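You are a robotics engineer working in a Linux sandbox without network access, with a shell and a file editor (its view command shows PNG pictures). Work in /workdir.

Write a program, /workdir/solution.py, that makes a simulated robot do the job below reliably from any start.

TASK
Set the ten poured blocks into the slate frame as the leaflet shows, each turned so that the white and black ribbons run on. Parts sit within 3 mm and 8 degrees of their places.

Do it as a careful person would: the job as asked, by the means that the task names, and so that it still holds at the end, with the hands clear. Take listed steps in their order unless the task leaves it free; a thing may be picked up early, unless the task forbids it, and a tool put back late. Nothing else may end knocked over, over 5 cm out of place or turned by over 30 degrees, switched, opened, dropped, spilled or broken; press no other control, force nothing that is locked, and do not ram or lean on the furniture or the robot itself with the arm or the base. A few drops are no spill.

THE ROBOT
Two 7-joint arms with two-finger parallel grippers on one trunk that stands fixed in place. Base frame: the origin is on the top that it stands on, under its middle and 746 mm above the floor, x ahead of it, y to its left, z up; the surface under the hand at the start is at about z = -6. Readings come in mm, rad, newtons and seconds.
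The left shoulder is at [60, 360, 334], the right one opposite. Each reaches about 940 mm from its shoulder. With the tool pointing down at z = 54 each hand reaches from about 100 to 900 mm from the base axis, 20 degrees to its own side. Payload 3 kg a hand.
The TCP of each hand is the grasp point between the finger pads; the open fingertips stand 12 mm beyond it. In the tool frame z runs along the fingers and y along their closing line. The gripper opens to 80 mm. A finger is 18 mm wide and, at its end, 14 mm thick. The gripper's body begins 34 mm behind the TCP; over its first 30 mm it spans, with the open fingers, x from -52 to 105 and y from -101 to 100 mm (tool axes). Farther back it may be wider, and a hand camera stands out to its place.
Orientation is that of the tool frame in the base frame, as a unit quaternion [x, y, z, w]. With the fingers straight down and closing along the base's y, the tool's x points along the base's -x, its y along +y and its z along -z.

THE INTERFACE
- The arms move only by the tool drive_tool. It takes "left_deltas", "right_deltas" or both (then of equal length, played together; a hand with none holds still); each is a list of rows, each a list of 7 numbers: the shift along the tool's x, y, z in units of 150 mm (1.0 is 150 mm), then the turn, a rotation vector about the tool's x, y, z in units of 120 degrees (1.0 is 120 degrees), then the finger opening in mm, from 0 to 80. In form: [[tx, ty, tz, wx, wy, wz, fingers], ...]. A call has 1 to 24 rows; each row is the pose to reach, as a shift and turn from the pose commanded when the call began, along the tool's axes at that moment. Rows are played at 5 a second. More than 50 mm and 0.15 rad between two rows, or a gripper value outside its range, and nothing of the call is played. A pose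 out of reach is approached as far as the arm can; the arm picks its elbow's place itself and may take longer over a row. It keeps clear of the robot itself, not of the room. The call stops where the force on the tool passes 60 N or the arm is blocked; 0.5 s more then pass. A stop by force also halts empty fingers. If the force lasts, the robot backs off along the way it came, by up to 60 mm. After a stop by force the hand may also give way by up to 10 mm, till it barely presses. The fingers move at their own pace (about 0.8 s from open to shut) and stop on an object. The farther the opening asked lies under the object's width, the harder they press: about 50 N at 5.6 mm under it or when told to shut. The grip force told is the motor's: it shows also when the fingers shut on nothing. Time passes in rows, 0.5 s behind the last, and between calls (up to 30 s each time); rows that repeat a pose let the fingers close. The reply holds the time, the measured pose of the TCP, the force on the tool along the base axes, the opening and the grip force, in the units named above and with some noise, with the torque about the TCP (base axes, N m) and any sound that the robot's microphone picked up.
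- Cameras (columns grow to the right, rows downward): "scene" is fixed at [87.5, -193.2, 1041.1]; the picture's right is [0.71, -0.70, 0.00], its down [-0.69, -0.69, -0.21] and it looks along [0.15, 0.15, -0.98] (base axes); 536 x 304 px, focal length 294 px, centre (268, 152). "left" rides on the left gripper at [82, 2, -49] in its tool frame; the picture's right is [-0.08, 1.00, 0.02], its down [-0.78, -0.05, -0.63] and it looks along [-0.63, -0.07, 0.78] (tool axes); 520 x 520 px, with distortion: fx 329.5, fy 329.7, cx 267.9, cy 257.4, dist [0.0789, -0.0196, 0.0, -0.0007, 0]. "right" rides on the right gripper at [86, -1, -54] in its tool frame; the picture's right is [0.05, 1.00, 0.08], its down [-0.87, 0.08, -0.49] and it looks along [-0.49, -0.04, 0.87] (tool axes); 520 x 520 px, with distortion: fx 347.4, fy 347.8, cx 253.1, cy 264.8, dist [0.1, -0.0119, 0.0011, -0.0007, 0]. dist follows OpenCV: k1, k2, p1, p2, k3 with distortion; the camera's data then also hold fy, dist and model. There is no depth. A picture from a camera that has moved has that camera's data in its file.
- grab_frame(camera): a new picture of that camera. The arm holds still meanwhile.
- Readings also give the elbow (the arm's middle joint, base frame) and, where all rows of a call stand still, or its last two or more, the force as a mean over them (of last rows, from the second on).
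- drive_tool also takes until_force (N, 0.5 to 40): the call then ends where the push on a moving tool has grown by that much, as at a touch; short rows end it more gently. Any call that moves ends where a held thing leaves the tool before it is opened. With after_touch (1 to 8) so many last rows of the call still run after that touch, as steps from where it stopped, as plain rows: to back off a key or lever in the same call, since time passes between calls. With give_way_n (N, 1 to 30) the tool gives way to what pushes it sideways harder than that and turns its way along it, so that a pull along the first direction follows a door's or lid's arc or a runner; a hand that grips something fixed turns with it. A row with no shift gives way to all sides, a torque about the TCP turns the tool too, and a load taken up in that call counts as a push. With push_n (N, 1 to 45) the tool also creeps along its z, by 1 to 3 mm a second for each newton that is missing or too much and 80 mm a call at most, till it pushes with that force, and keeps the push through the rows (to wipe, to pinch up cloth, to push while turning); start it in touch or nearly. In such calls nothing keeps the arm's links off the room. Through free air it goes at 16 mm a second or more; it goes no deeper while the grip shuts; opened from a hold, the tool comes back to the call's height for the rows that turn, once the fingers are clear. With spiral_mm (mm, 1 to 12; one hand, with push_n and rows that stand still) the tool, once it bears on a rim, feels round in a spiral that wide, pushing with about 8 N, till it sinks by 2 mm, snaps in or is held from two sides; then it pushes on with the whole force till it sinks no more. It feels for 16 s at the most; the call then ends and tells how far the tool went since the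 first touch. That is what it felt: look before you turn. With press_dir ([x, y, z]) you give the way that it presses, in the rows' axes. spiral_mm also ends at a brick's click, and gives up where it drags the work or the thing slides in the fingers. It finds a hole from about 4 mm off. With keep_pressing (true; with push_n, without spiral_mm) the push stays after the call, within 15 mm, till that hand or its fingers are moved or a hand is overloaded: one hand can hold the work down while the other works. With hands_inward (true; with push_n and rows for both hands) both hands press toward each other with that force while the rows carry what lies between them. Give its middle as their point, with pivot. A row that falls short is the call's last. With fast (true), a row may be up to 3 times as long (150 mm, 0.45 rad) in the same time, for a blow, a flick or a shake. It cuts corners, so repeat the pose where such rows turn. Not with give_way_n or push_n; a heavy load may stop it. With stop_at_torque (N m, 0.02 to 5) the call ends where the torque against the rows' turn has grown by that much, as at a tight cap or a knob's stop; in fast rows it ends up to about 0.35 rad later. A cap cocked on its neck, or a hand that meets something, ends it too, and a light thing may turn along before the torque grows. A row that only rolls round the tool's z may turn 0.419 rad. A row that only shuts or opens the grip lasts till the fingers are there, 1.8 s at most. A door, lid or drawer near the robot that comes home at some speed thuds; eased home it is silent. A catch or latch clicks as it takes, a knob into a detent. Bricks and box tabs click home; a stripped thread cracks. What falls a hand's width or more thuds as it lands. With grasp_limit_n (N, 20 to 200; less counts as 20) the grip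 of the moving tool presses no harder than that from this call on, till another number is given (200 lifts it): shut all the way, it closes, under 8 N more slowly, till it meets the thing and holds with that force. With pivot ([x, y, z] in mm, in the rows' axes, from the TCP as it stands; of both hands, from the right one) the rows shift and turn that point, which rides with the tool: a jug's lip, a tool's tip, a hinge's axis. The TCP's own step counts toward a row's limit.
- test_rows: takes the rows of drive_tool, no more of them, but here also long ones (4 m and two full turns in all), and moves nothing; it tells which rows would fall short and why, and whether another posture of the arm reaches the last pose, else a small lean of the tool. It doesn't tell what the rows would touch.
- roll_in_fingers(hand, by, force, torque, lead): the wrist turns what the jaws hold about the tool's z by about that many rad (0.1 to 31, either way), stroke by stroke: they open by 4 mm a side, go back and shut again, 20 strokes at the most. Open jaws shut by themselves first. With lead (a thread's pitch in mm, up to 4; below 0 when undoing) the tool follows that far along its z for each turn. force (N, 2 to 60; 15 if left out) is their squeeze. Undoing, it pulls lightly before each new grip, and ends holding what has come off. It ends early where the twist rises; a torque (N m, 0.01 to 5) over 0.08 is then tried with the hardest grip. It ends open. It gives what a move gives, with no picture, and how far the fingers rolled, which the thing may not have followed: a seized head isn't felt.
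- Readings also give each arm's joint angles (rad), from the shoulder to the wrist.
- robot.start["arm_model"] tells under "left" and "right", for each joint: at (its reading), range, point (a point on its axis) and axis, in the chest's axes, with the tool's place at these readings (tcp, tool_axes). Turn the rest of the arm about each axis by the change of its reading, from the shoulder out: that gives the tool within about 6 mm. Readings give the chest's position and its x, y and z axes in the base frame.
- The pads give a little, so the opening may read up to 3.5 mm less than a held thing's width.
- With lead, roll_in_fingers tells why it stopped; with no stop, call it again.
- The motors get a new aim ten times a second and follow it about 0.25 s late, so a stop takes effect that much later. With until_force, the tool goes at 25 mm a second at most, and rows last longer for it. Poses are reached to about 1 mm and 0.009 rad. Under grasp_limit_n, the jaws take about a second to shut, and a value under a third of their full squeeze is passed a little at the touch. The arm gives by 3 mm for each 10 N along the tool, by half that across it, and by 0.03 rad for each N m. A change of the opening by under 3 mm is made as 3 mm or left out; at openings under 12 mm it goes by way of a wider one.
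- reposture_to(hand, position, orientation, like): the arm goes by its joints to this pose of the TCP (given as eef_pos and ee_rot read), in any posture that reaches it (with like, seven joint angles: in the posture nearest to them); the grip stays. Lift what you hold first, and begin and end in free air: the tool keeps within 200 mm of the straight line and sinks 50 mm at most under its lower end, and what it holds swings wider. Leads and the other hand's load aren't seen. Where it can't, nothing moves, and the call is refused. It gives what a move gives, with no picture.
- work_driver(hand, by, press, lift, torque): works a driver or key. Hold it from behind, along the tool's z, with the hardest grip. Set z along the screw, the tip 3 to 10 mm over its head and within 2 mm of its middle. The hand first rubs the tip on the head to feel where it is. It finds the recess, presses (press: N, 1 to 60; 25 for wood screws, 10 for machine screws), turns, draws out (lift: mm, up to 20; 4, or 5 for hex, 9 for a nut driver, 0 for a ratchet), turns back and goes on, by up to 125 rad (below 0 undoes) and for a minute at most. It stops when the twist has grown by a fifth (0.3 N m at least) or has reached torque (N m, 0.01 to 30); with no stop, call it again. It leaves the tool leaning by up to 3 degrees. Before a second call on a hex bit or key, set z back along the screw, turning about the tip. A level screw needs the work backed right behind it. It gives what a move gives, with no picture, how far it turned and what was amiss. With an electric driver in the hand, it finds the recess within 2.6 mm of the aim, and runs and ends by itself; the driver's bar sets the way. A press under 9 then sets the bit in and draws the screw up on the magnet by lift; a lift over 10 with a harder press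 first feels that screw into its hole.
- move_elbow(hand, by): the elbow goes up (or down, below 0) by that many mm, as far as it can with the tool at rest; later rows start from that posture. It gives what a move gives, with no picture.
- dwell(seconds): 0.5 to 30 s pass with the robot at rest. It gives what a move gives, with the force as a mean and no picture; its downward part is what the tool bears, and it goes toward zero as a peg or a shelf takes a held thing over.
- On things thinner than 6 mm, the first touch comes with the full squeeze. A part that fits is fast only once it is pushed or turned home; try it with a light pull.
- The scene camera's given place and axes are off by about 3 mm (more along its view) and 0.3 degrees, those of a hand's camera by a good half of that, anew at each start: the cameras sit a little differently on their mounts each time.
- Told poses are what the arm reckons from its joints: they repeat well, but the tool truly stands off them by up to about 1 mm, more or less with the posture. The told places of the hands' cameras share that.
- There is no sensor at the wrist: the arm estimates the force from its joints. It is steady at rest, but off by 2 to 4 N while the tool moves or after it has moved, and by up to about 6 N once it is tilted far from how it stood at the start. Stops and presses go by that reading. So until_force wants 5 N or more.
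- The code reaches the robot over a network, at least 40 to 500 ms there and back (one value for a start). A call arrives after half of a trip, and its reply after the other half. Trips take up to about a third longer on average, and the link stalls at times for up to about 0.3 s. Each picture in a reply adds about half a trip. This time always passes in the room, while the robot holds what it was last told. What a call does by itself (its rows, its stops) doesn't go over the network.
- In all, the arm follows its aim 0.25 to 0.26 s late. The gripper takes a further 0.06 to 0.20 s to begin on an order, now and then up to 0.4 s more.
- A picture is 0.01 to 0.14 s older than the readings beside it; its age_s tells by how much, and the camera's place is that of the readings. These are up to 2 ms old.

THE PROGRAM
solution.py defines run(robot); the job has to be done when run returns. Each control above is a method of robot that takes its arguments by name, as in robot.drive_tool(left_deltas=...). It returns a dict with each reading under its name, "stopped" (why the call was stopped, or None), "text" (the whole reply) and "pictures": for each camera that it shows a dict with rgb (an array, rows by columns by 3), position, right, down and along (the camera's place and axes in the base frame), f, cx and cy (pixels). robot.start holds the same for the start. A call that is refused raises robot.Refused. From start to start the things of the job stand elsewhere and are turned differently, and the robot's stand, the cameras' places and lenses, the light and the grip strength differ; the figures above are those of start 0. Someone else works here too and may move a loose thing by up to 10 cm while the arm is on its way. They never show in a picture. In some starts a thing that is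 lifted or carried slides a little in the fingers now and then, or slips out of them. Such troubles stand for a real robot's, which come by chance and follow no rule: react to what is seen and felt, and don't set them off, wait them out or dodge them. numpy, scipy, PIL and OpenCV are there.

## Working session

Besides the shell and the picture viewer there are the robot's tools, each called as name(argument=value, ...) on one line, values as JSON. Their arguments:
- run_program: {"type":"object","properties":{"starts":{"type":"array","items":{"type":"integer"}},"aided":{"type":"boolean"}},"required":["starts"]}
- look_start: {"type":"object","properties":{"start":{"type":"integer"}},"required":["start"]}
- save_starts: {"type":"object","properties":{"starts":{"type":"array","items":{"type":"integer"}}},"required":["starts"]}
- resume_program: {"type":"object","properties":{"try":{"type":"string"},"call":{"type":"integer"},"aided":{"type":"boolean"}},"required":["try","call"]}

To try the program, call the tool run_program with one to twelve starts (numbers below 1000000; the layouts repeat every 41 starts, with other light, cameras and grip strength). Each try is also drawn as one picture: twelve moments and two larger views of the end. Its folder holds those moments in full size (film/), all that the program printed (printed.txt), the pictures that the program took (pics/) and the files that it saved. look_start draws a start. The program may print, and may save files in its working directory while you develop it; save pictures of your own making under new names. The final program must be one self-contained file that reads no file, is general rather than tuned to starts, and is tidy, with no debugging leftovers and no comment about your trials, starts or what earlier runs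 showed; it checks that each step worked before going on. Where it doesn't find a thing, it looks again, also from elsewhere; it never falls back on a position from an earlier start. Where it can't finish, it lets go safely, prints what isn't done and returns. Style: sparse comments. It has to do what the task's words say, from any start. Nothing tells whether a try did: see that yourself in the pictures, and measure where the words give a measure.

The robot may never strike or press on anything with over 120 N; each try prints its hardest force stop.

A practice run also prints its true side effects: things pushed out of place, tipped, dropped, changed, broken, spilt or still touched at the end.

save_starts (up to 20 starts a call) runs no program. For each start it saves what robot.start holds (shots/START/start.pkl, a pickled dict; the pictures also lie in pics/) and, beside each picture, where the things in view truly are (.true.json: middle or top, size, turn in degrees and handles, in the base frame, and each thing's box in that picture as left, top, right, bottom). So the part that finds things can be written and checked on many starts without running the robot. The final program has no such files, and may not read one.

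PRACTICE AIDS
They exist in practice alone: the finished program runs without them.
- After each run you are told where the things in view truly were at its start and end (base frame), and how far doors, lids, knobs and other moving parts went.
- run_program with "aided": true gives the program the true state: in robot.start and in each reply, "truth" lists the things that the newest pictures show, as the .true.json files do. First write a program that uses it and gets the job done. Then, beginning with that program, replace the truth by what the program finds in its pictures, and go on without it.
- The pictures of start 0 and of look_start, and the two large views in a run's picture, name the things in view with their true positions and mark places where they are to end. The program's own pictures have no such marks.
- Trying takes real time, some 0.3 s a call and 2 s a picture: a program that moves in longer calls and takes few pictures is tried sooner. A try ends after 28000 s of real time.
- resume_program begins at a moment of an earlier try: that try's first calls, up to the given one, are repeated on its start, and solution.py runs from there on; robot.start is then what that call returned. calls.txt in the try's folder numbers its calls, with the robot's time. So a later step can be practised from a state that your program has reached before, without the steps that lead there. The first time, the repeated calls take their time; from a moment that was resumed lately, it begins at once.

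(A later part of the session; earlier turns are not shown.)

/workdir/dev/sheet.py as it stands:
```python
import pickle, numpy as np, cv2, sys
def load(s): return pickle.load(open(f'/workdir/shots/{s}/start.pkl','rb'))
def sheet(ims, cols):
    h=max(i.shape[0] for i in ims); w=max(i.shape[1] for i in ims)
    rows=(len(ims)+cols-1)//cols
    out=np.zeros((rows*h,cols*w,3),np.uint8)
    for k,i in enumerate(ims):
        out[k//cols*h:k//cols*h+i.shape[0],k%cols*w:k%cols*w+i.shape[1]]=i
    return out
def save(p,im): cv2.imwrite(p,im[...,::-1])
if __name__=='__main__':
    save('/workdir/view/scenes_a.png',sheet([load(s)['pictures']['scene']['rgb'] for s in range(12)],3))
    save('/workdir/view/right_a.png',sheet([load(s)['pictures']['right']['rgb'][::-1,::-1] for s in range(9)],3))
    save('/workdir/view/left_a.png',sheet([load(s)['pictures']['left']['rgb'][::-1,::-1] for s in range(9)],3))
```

View /workdir/view/t.png

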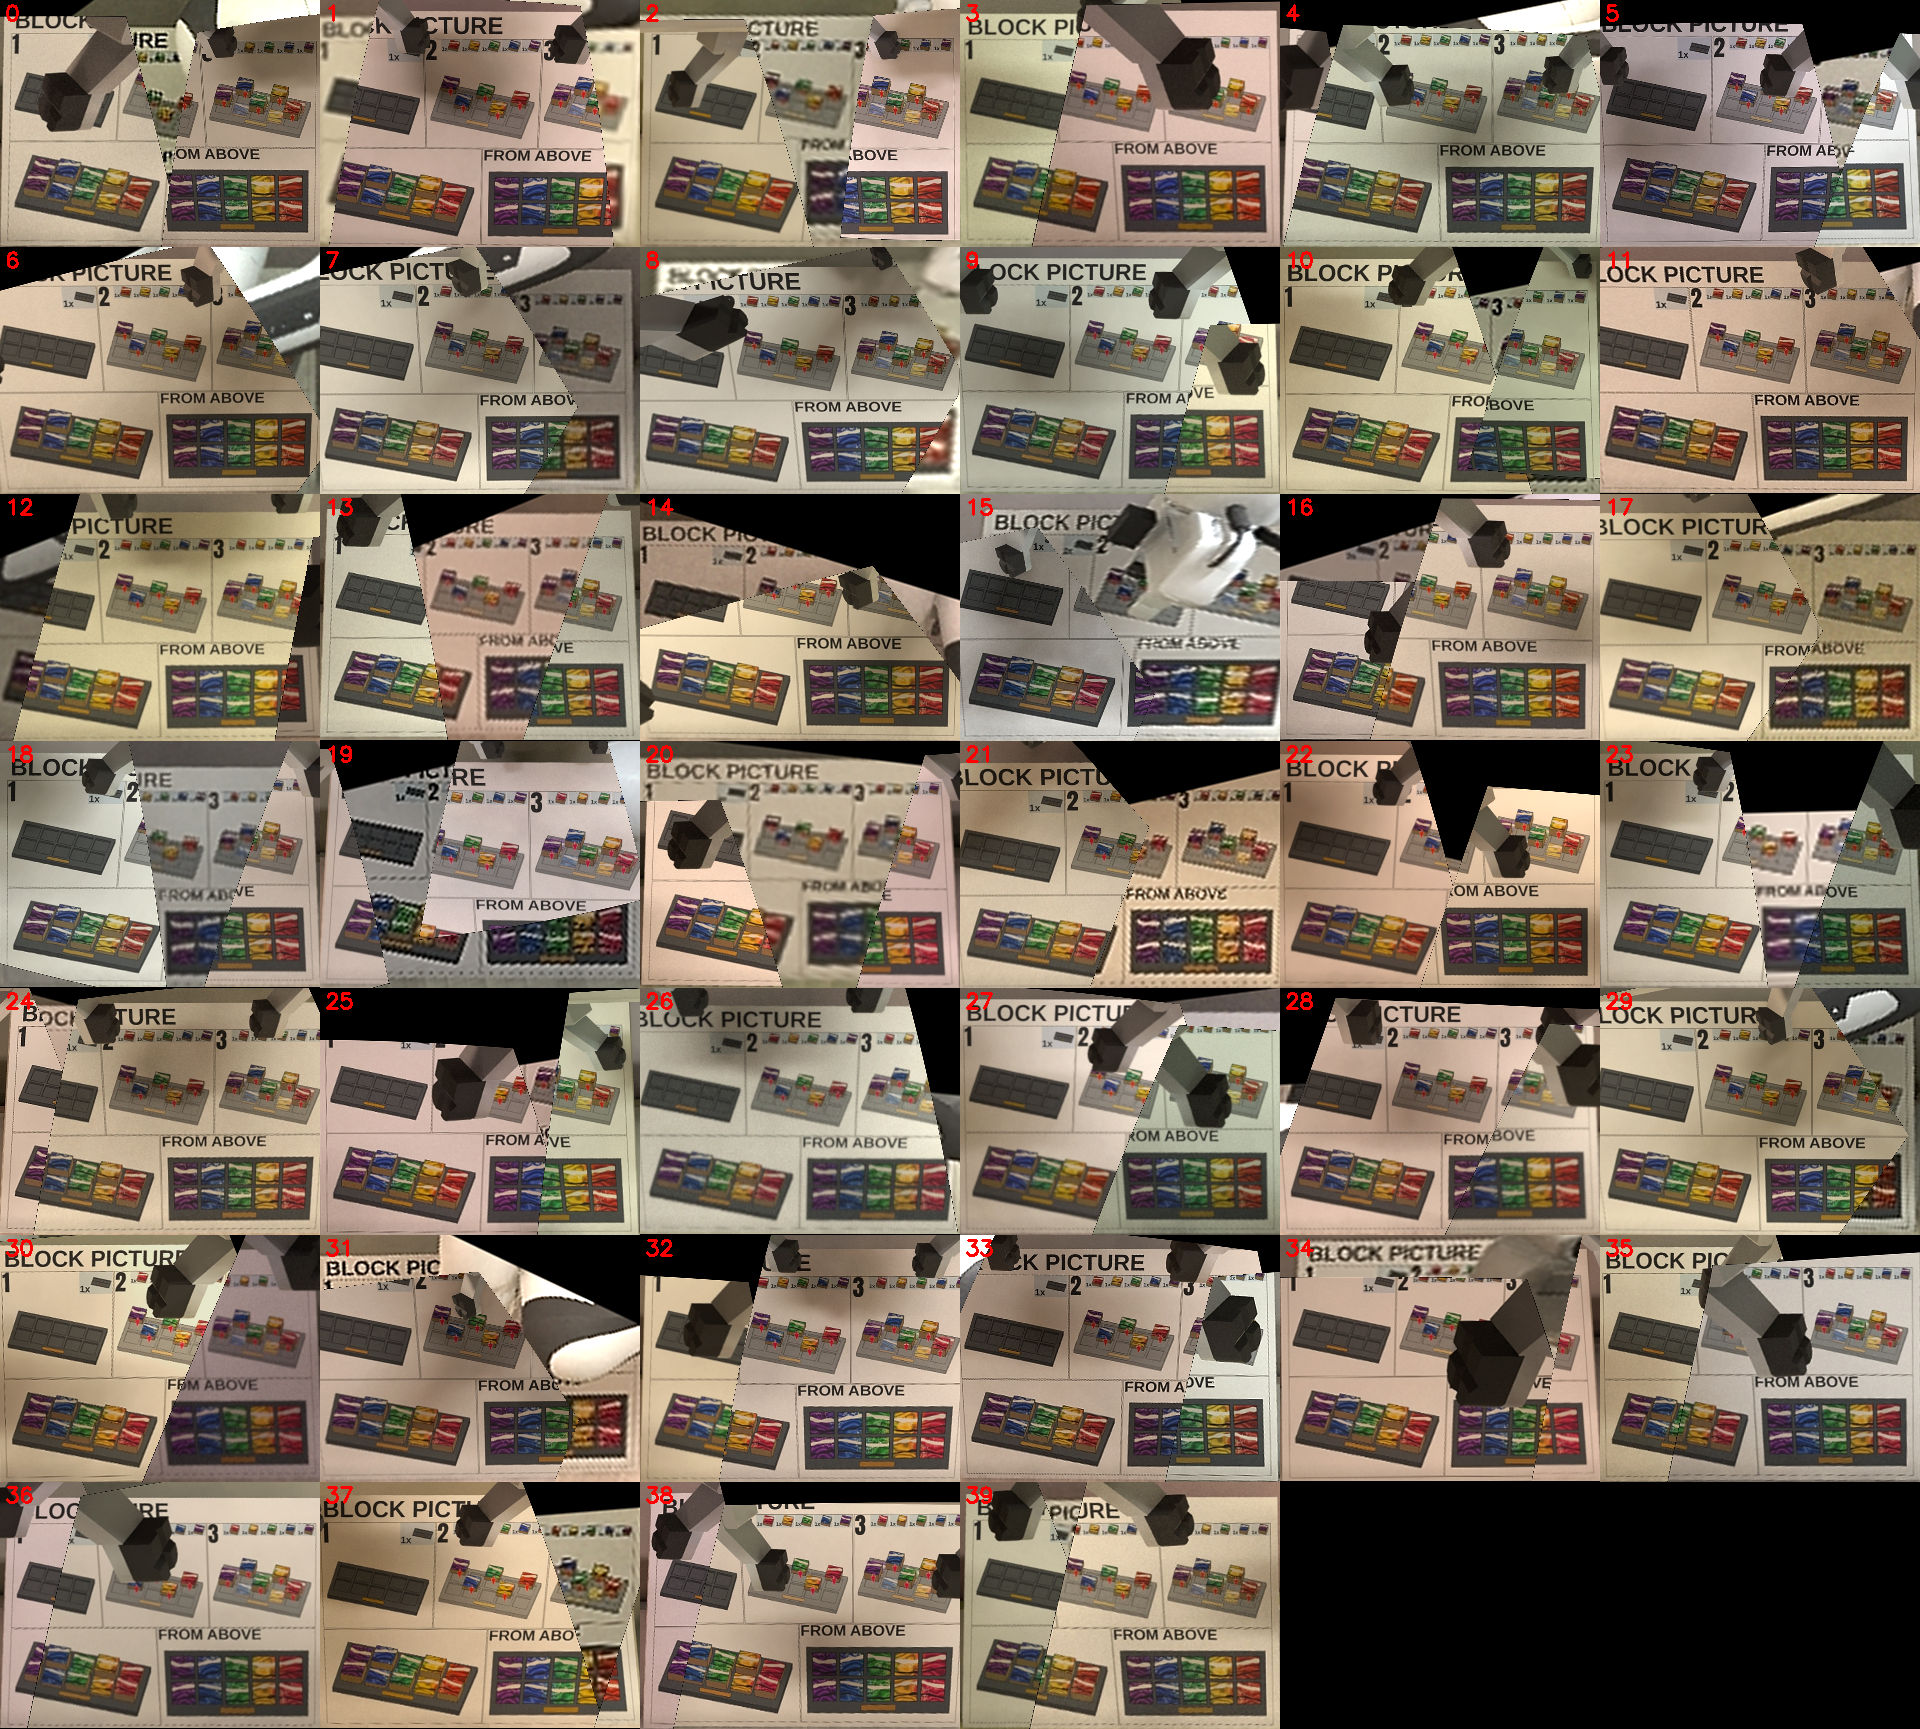

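```bash
cd /workdir; cat > dev/base.py <<'E'
import time, pickle
import numpy as np
from scipy.spatial.transform import Rotation as Rot

def down(yaw, lean=0.0):
    return Rot.from_euler('z', yaw).as_matrix() @ np.diag([-1.0, 1, -1]) @ Rot.from_euler('y', lean).as_matrix()

class A:
    def __init__(s, robot):
        s.r = robot; s.last = robot.start; s.op = {'left': 80, 'right': 80}; s.n = 0; s.log = []
        s.cmd = {h: s.pose(h) for h in s.op}
    def pose(s, h):
        return np.array(s.last[h+'_eef_pos'], float), Rot.from_quat(s.last[h+'_ee_rot']).as_matrix()
    def rows(s, h, p, R, op=None, step=45, n=None):
        p0, R0 = s.cmd[h]
        d = R0.T @ (np.array(p, float) - p0); w = Rot.from_matrix(R0.T @ R).as_rotvec()
        n = n or int(max(1, np.ceil(np.linalg.norm(d)/step), np.ceil(np.linalg.norm(w)/0.14)))
        if op is None: op = s.op[h]
        return [list(map(float, list(d*k/n/150) + list(w*k/n/np.radians(120)) + [op])) for k in range(1, n+1)]
    def go(s, h, p, R, op=None, step=45, hold=0, **kw):
        if op is not None: s.op[h] = op
        rows = s.rows(h, p, R, op, step); rows += [rows[-1]]*hold
        t = time.time(); q0 = s.last[h+'_joint angles']
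        s.last = s.r.drive_tool(**{h+'_deltas': rows[:24]}, **kw)
        s.log.append((h, q0, s.cmd[h], (np.array(p, float), R), s.last[h+'_joint angles'], s.pose(h), len(rows)))
        q, Q = s.pose(h)
        s.cmd[h] = (np.array(p, float), R) if not s.last['stopped'] and len(rows) <= 24 and np.linalg.norm(q-p) < 5 else (q, Q)
        print(h, 'go', np.round(p, 1), 'err', np.round(q-p, 1), np.round(Rot.from_matrix(Q @ R.T).as_rotvec(), 3), s.last['stopped'], 't', s.last['t'], 'F', s.last[h+'_contact_force'], s.last[h+'_opening'], s.last[h+'_finger_force'], s.last[h+'_joint angles'])
        extra = [l for l in s.last['text'].split('\n') if not l.startswith(('t:', 'left_', 'right_', 'chest', 'left joints', 'right joints'))]
        if extra: print('   ', extra)
        return s.last
    def dwell(s, h):
        s.last = s.r.dwell(seconds=0.5); q, Q = s.pose(h); p, R = s.cmd[h]
        print('   dwell err', np.round(q-p, 1), np.round(Rot.from_matrix(Q @ R.T).as_rotvec(), 3), s.last[h+'_contact_force'])
    def test(s, h, p, R):
        return s.r.test_rows(**{h+'_deltas': s.rows(h, p, R, n=1)})
    def shot(s, cam, name):
        r = s.r.grab_frame(camera=cam); r['last'] = {k: v for k, v in s.last.items() if k != 'pictures'}
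        pickle.dump(r, open(f'{name}.pkl', 'wb'))
        return r
E
cat > dev/p2.py <<'E'
def run(robot):
    a = A(robot); L = 'left'; r = np.radians
    a.go('right', [606, -208, 420], down(0)); a.go('right', [330, -400, 520], down(0, 0.5)); a.dwell('right'); a.shot('right', 'r0')
    a.go(L, [330, 400, 520], down(0, 0.5)); a.dwell(L); a.shot(L, 'l0'); a.shot('scene', 's0')
    a.go(L, [300, 100, 350], down(r(-100), 0)); a.go(L, [250, 60, 250], down(r(-160), 0)); a.shot(L, 'mast1')
    a.go(L, [250, 200, 200], down(r(-135), -0.3)); a.shot(L, 'mast2')
    a.go(L, [400, 10, 200], down(0, 0.5)); a.dwell(L); a.shot(L, 'f0')
    a.go(L, [380, 10, 120], down(0, 0.3)); a.dwell(L); a.shot(L, 'f1')
    a.go(L, [360, 0, 150], down(r(-90), 0.4)); a.dwell(L); a.shot(L, 'f2')
    a.go(L, [330, 0, 150], down(r(-160), 0.3)); a.dwell(L); a.shot(L, 'f3')
    a.go(L, [360, 20, 150], down(r(-45), 0.3))
    a.go(L, [360, 20, 150], down(r(80), 0.4)); a.dwell(L); a.shot(L, 'f4')
    # touch pocket floor and table
    c, y = np.array([359, 7.]), r(-96); ex = np.array([np.cos(y), np.sin(y)]); ey = np.array([-np.sin(y), np.cos(y)])
    for name, p in (('floor', c+ey*30), ('rim', c+ex*90-ey*55), ('table', c-ey*110+ex*80)):
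        a.go(L, [*p, 45], down(r(-6)), op=0); a.dwell(L)
        a.go(L, [*p, -2], down(r(-6)), step=3, until_force=6); a.dwell(L); print(name, a.pose(L)[0])
        a.go(L, [*p, 60], down(r(-6)))
    # low blue
    b = np.array([237, -7.]); yw = r(143-90-90)
    a.go(L, [*b, 90], down(yw), op=80); a.dwell(L); a.shot(L, 'b0')
    a.go(L, [*b, 50], down(yw), op=60); a.dwell(L); a.shot(L, 'b1')
    a.go(L, [*b, 14], down(yw), op=60); a.dwell(L); a.shot(L, 'b2')
    a.go(L, [*b, 14], down(yw), op=0, grasp_limit_n=40); a.dwell(L); a.shot(L, 'b3')
    a.go(L, [*b, 70], down(yw)); a.shot(L, 'b4')
    p = c - ex*49.5 - ey*19.5
    a.go(L, [*p, 70], down(yw-r(143+96))if 0 else down(yw+r(121-0))); a.shot(L, 'b5')
    R = down(yw+r(121))
    a.go(L, [*p, 38], R); a.dwell(L); a.shot(L, 'b6')
    a.go(L, [*p, 18], R, step=2, until_force=8); a.dwell(L); a.shot(L, 'b7')
    a.go(L, a.pose(L)[0], R, op=52); a.go(L, [*p, 90], R); a.shot(L, 'b8')
    pickle.dump((robot.start['arm_model'], a.log), open('log.pkl', 'wb'))
E
cat dev/base.py dev/p2.py > solution.py
```

```text
(no output)
```

run_program(starts=[0], aided=true)

```text
start 0: the program ran to its end; ended at 86 s after 69 calls; force stops 0; side effects: none; picture: runs/005_start0/film.png
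truly, at the start (base frame, mm): slate frame middle [359.0, 7.0, 2.0], turned -96.0 degrees; low purple block middle [353.0, 318.0, 2.0], turned -106.0 degrees; tall purple block middle [86.0, -169.0, 9.0], turned 106.0 degrees; tall blue block middle [495.0, 5.0, 9.0], turned -135.0 degrees; low blue block middle [237.0, -7.0, 2.0], turned 143.0 degrees; low green block middle [241.0, 128.0, 2.0], turned 9.0 degrees; tall green block middle [449.0, 333.0, 9.0], turned -112.0 degrees; tall yellow block middle [174.0, -270.0, 9.0], turned -21.0 degrees; low yellow block middle [413.0, -225.0, 2.0], turned -139.0 degrees; low red block middle [145.0, -51.0, 2.0], turned -16.0 degrees; tall red block middle [175.0, 262.0, 9.0], turned 53.0 degrees; leaflet middle [640.0, -27.0, 132.0], turned -95.0 degrees
truly, at the end (base frame, mm): slate frame middle [359.0, 7.0, 2.0], turned -96.0 degrees; low purple block middle [353.0, 318.0, 2.0], turned -106.0 degrees; tall purple block middle [86.0, -169.0, 9.0], turned 106.0 degrees; tall blue block middle [495.0, 5.0, 9.0], turned -135.0 degrees; low blue block middle [345.0, 60.0, 12.0], turned -96.0 degrees; low green block middle [241.0, 128.0, 2.0], turned 9.0 degrees; tall green block middle [449.0, 333.0, 9.0], turned -112.0 degrees; tall yellow block middle [174.0, -270.0, 9.0], turned -21.0 degrees; low yellow block middle [413.0, -225.0, 2.0], turned -139.0 degrees; low red block middle [145.0, -51.0, 2.0], turned -16.0 degrees; tall red block middle [175.0, 262.0, 9.0], turned 53.0 degrees; leaflet middle [640.0, -27.0, 132.0], turned -95.0 degrees
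 -0.003] None t 63.7 F [-1.8, -0.4, -2.5] 0.0 38.3 [-0.838, -0.651, 2.143, 2.429, 1.084, 0.614, 0.311]
left go [237.  -7.  90.] err [ 0.7  0.1 -0.1] [ 0.     0.    -0.003] None t 65.1 F [-1.6, -1.9, -1.1] 80.0 0.0 [-0.702, -0.421, 1.984, 2.632, 0.894, 0.501, -0.161]
   dwell err [ 0.7  0.1 -0.1] [ 0.     0.    -0.003] [-1.4, -2.1, -1.5]
left go [237.  -7.  50.] err [ 1.  -0.1 -0.1] [ 0.     0.    -0.003] None t 67.7 F [-3.2, 0.2, -1.1] 60.2 0.0 [-0.906, -0.515, 2.225, 2.581, 1.082, 0.459, -0.297]
   dwell err [ 1.  -0.1 -0.1] [ 0.     0.    -0.003] [-3.3, 0.2, -1.2]
left go [237.  -7.  14.] err [ 0.7 -0.1  0.7] [ 0.     0.    -0.003] None t 69.7 F [-1.7, 0.6, -0.1] 60.2 0.1 [-1.021, -0.614, 2.37, 2.524, 1.244, 0.438, -0.414]
   dwell err [ 0.6  0.  -0.2] [ 0.     0.    -0.003] [-1.3, 1.4, -0.5]
left go [237.  -7.  14.] err [ 0.6  0.  -0.2] [ 0.     0.    -0.003] None t 72.3 F [-1.3, 1.4, -0.5] 41.9 38.7 [-1.023, -0.616, 2.374, 2.522, 1.248, 0.438, -0.415]
   dwell err [ 0.6  0.  -0.2] [ 0.     0.    -0.003] [-1.3, 1.5, -0.4]
left go [237.  -7.  70.] err [ 0.  -0.3  0.3] [ 0.     0.    -0.003] None t 74.6 F [-2.1, 2.8, -3.4] 41.9 39.7 [-0.827, -0.452, 2.129, 2.611, 0.969, 0.468, -0.215]
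left go [344.8  58.3  70. ] err [ 0.7 -0.2 -0.3] [-0.001  0.004 -0.006] None t 78.5 F [-2.6, -1.1, -1.9] 41.9 39.3 [-0.927, -0.75, 1.934, 2.55, 1.258, 0.738, 1.424]
left go [344.8  58.3  38. ] err [ 0.8 -0.3 -0.5] [-0.001  0.004 -0.006] None t 79.4 F [-2.9, -0.7, -0.4] 41.9 38.9 [-1.023, -0.803, 2.059, 2.512, 1.363, 0.71, 1.363]
   dwell err [ 0.6 -0.4 -0.2] [-0.001  0.004 -0.006] [-3.0, -0.7, -1.0]
left go [344.8  58.3  18. ] err [ 1.   0.3 12.3] [-0.003  0.    -0.006] stopped in row 6 (left hand): the force on the tool changed by as much as was asked; the commanded pose now lies on the row's line, as far along as the tool got t 82.6 F [-2.3, -1.0, -0.4] 41.9 39.2 [-1.04, -0.817, 2.084, 2.505, 1.393, 0.703, 1.344]
    ["stopped in row 6 (left hand): the force on the tool changed by as much as was asked; the commanded pose now lies on the row's line, as far along as the tool got"]
   dwell err [-0.5 -0.3  0.3] [-0.001 -0.001  0.003] [-0.3, 2.0, -0.1]
left go [345.3  58.3  30.6] err [-0.6 -0.8 -0.1] [ 0.003  0.006 -0.   ] None t 85.2 F [-2.3, 0.1, -0.4] 51.8 0.0 [-1.037, -0.819, 2.082, 2.503, 1.379, 0.709, 1.363]
left go [344.8  58.3  90. ] err [-0.4 -1.3 -0.2] [ 0.003  0.006 -0.   ] None t 86.2 F [-1.9, -2.7, -3.9] 51.8 0.1 [-0.859, -0.723, 1.85, 2.567, 1.187, 0.759, 1.477]
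```

```bash
cd /workdir; head -48 runs/005_start0/printed.txt | grep -v '^    \["stopped' | cut -c1-330 | sed 's/the force on the tool changed.*tool got//'; cat > dev/s3.py <<'E'
import sys; sys.path.insert(0,'dev')
from sheet import *
run=sys.argv[1]; cols=int(sys.argv[2])
ims=[list(pickle.load(open(f'runs/{run}/{n}.pkl','rb'))['pictures'].values())[0]['rgb'][::-1,::-1] for n in sys.argv[3:]]
save('view/t.png',sheet(ims,cols))
E
python3 dev/s3.py 005_start0 3 l0 r0 mast1 mast2 f0 f1 f2 f3 f4; cp view/t.png view/t2.png;  python3 dev/s3.py 005_start0 3 b0 b1 b2 b3 b4 b5 b6 b7 b8
```

```text
right go [ 606 -208  420] err [0.3 0.1 0.1] [0. 0. 0.] None t 1.2 F [-0.7, 0.7, -1.9] 80.0 0.0 [0.182, 0.014, 0.091, 1.824, -0.002, 1.304, 0.274]
right go [ 330 -400  520] err [-0.2  0.6 -0.1] [ 0.002  0.001 -0.   ] None t 3.5 F [0.2, 0.2, -0.6] 80.0 0.0 [0.049, -0.529, -0.108, 2.063, -0.077, 2.105, -0.054]
   dwell err [ 0.1  0.7 -0.1] [0.002 0.003 0.001] [0.0, 0.0, -0.7]
left go [330 400 520] err [ 0.1 -0.6  0.4] [-0.002 -0.005 -0.001] None t 6.8 F [-2.0, -1.3, -1.8] 80.0 0.1 [-0.086, -0.527, -0.012, 2.063, -0.056, 2.098, -0.112]
   dwell err [ 0.  -0.4  0.3] [-0.     0.001 -0.002] [-1.8, -0.9, -0.6]
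left go [300 100 350] err [ 0.  -0.2  0.2] [ 0.004 -0.005 -0.005] None t 11.3 F [-2.2, 0.2, -0.5] 80.0 0.0 [0.59, -0.641, 0.213, 2.615, 0.133, 1.161, -1.042]
left go [250  60 250] err [ 0.  -0.4  0. ] [0.004 0.001 0.003] None t 13.5 F [-1.3, -1.0, 0.3] 80.0 0.2 [0.88, -0.483, 0.134, 2.78, 0.082, 0.845, -1.845]
left go [250 200 200] err [ 0.2 -0.2  0. ] [ 0.002  0.    -0.003] None t 15.6 F [-1.6, 0.3, -2.9] 80.0 0.0 [-0.171, -0.984, 0.829, 3.032, 0.977, 1.297, -2.515]
left go [400  10 200] err [ 0.5 -0.1  0.4] [0.003 0.004 0.003] None t 20.0 F [-3.4, -0.9, -1.5] 80.0 0.1 [-1.222, -0.965, 1.662, 2.032, 1.045, 1.751, 0.009]
   dwell err [0.4 0.  0.6] [0.    0.004 0.   ] [-3.3, -0.9, -1.5]
left go [380  10 120] err [0.9 0.2 0.3] [-0.002 -0.001  0.   ] None t 22.2 F [-2.8, -0.8, -0.5] 80.0 0.0 [-1.08, -0.981, 1.766, 2.232, 1.176, 1.382, -0.01]
   dwell err [0.4 0.2 0.2] [-0.002 -0.001  0.   ] [-2.8, -1.1, -0.5]
left go [360   0 150] err [0.2 0.  0.1] [-0.004 -0.     0.001] None t 26.4 F [-1.6, 0.3, -3.1] 80.0 0.0 [-0.88, -0.902, 1.777, 2.224, 0.679, 1.176, -1.14]
   dwell err [0.4 0.  0.1] [-0.004 -0.001  0.004] [-1.5, 0.2, -3.2]
left go [330   0 150] err [ 0.  -0.1  0.7] [-0.001 -0.002 -0.004] None t 30.1 F [-0.1, -1.5, -1.6] 80.0 0.0 [-0.59, -0.572, 1.717, 2.585, 0.565, 0.508, -2.138]
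   dwell err [ 0.  -0.1  0.6] [ 0.    -0.002  0.   ] [-0.2, -1.8, -1.1]
left go [360  20 150] err [ 0.1 -0.3 -0.1] [-0.001 -0.004  0.007] None t 35.0 F [-3.9, -2.3, -1.1] 80.0 0.1 [-0.937, -0.909, 1.712, 2.26, 0.906, 1.312, -0.593]
left go [360  20 150] err [0.3 0.  0.1] [ 0.    -0.002  0.007] None t 38.8 F [-1.2, -1.7, -1.4] 80.0 0.2 [-0.777, -0.962, 1.576, 2.562, 1.621, 1.21, 1.126]
   dwell err [0.4 0.  0.2] [-0.    -0.     0.003] [-1.3, -2.0, -1.4]
left go [388.8   3.9  45. ] err [ 0.2 -0.3 -0.4] [0.002 0.002 0.001] None t 43.0 F [-3.2, -0.3, -1.5] 0.0 38.6 [-1.107, -0.925, 2.046, 2.309, 1.293, 0.831, -0.108]
   dwell err [ 0.1 -0.2 -0.2] [0.    0.    0.003] [-2.8, -0.2, -1.7]
left go [388.8   3.9  -2. ] err [ 0.4  0.  18. ] [0.    0.    0.003] stopped in row 12 (left hand):  t 47.0 F [-1.7, -0.4, -1.6] 0.0 38.5 [-1.173, -0.948, 2.135, 2.279, 1.342, 0.782, -0.131]
   dwell err [0. 0. 0.] [0. 0. 0.] [-1.8, -0.2, -1.9]
floor [389.2   3.9  16. ]
left go [388.8   3.9  60. ] err [-0.7  0.1  0.2] [0.    0.    0.003] None t 48.9 F [-0.4, -1.0, -2.9] 0.0 38.3 [-1.089, -0.873, 2.019, 2.328, 1.239, 0.819, -0.08]
left go [294.9 -76.8  45. ] err [-0.4 -0.3 -0.1] [ 0.002 -0.    -0.003] None t 50.3 F [-1.3, 0.1, -1.7] 0.0 37.9 [-0.92, -0.871, 2.1, 2.279, 1.223, 0.778, 0.176]
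   dwell err [-0.1 -0.1  0. ] [ 0.     0.    -0.003] [-1.3, 0.1, -1.7]
left go [294.9 -76.8  -2. ] err [ 0.   0.5 25.8] [ 0.     0.    -0.003] stopped in row 9 (left hand):  t 53.9 F [-3.5, -0.5, -0.7] 0.0 38.7 [-0.981, -0.881, 2.175, 2.262, 1.251, 0.733, 0.157]
   dwell err [-0.8 -0.8 -0.1] [ 0.     0.    -0.002] [-2.5, -0.5, -1.5]
rim [294.1 -77.1  23.7]
left go [294.9 -76.8  60. ] err [-1.1 -0.2 -0.5] [0.    0.    0.005] None t 55.8 F [-2.8, -1.1, -1.5] 0.0 38.2 [-0.908, -0.82, 2.08, 2.297, 1.168, 0.768, 0.213]
left go [241.2 -61.1  45. ] err [-0.6 -0.8  0.1] [-0.002 -0.002  0.005] None t 56.8 F [-1.2, 1.6, -0.9] 0.0 39.1 [-0.827, -0.733, 2.149, 2.405, 1.185, 0.649, 0.265]
   dwell err [-0.1 -0.3 -0.2] [0.    0.    0.005] [-1.1, 0.8, -0.8]
left go [241.2 -61.1  -2. ] err [-0.7 -0.5  7.8] [0.    0.    0.005] stopped in row 15 (left hand):  t 61.6 F [-1.9, -1.8, -0.2] 0.0 38.8 [-0.972, -0.768, 2.316, 2.361, 1.246, 0.569, 0.216]
   dwell err [0. 0. 0.] [0. 0. 0.] [-1.6, -1.7, -0.6]
table [240.5 -61.6   5.8]
left go [241.2 -61.1  60. ] err [-0.5  0.1 -0.3] [ 0.     0.    -0.003] None t 63.7 F [-1.8, -0.4, -2.5] 0.0 38.3 [-0.838, -0.651, 2.143, 2.429, 1.084, 0.614, 0.311]
left go [237.  -7.  90.] err [ 0.7  0.1 -0.1] [ 0.     0.    -0.003] None t 65.1 F [-1.6, -1.9, -1.1] 80.0 0.0 [-0.702, -0.421, 1.984, 2.632, 0.894, 0.501, -0.161]
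   dwell err [ 0.7  0.1 -0.1] [ 0.     0.    -0.003] [-1.4, -2.1, -1.5]
left go [237.  -7.  50.] err [ 1.  -0.1 -0.1] [ 0.     0.    -0.003] None t 67.7 F [-3.2, 0.2, -1.1] 60.2 0.0 [-0.906, -0.515, 2.225, 2.581, 1.082, 0.459, -0.297]
   dwell err [ 1.  -0.1 -0.1] [ 0.     0.    -0.003] [-3.3, 0.2, -1.2]
left go [237.  -7.  14.] err [ 0.7 -0.1  0.7] [ 0.     0.    -0.003] None t 69.7 F [-1.7, 0.6, -0.1] 60.2 0.1 [-1.021, -0.614, 2.37, 2.524, 1.244, 0.438, -0.414]
   dwell err [ 0.6  0.  -0.2] [ 0.     0.    -0.003] [-1.3, 1.4, -0.5]
left go [237.  -7.  14.] err [ 0.6  0.  -0.2] [ 0.     0.    -0.003] None t 72.3 F [-1.3, 1.4, -0.5] 41.9 38.7 [-1.023, -0.616, 2.374, 2.522, 1.248, 0.438, -0.415]
   dwell err [ 0.6  0.  -0.2] [ 0.     0.    -0.003] [-1.3, 1.5, -0.4]
```

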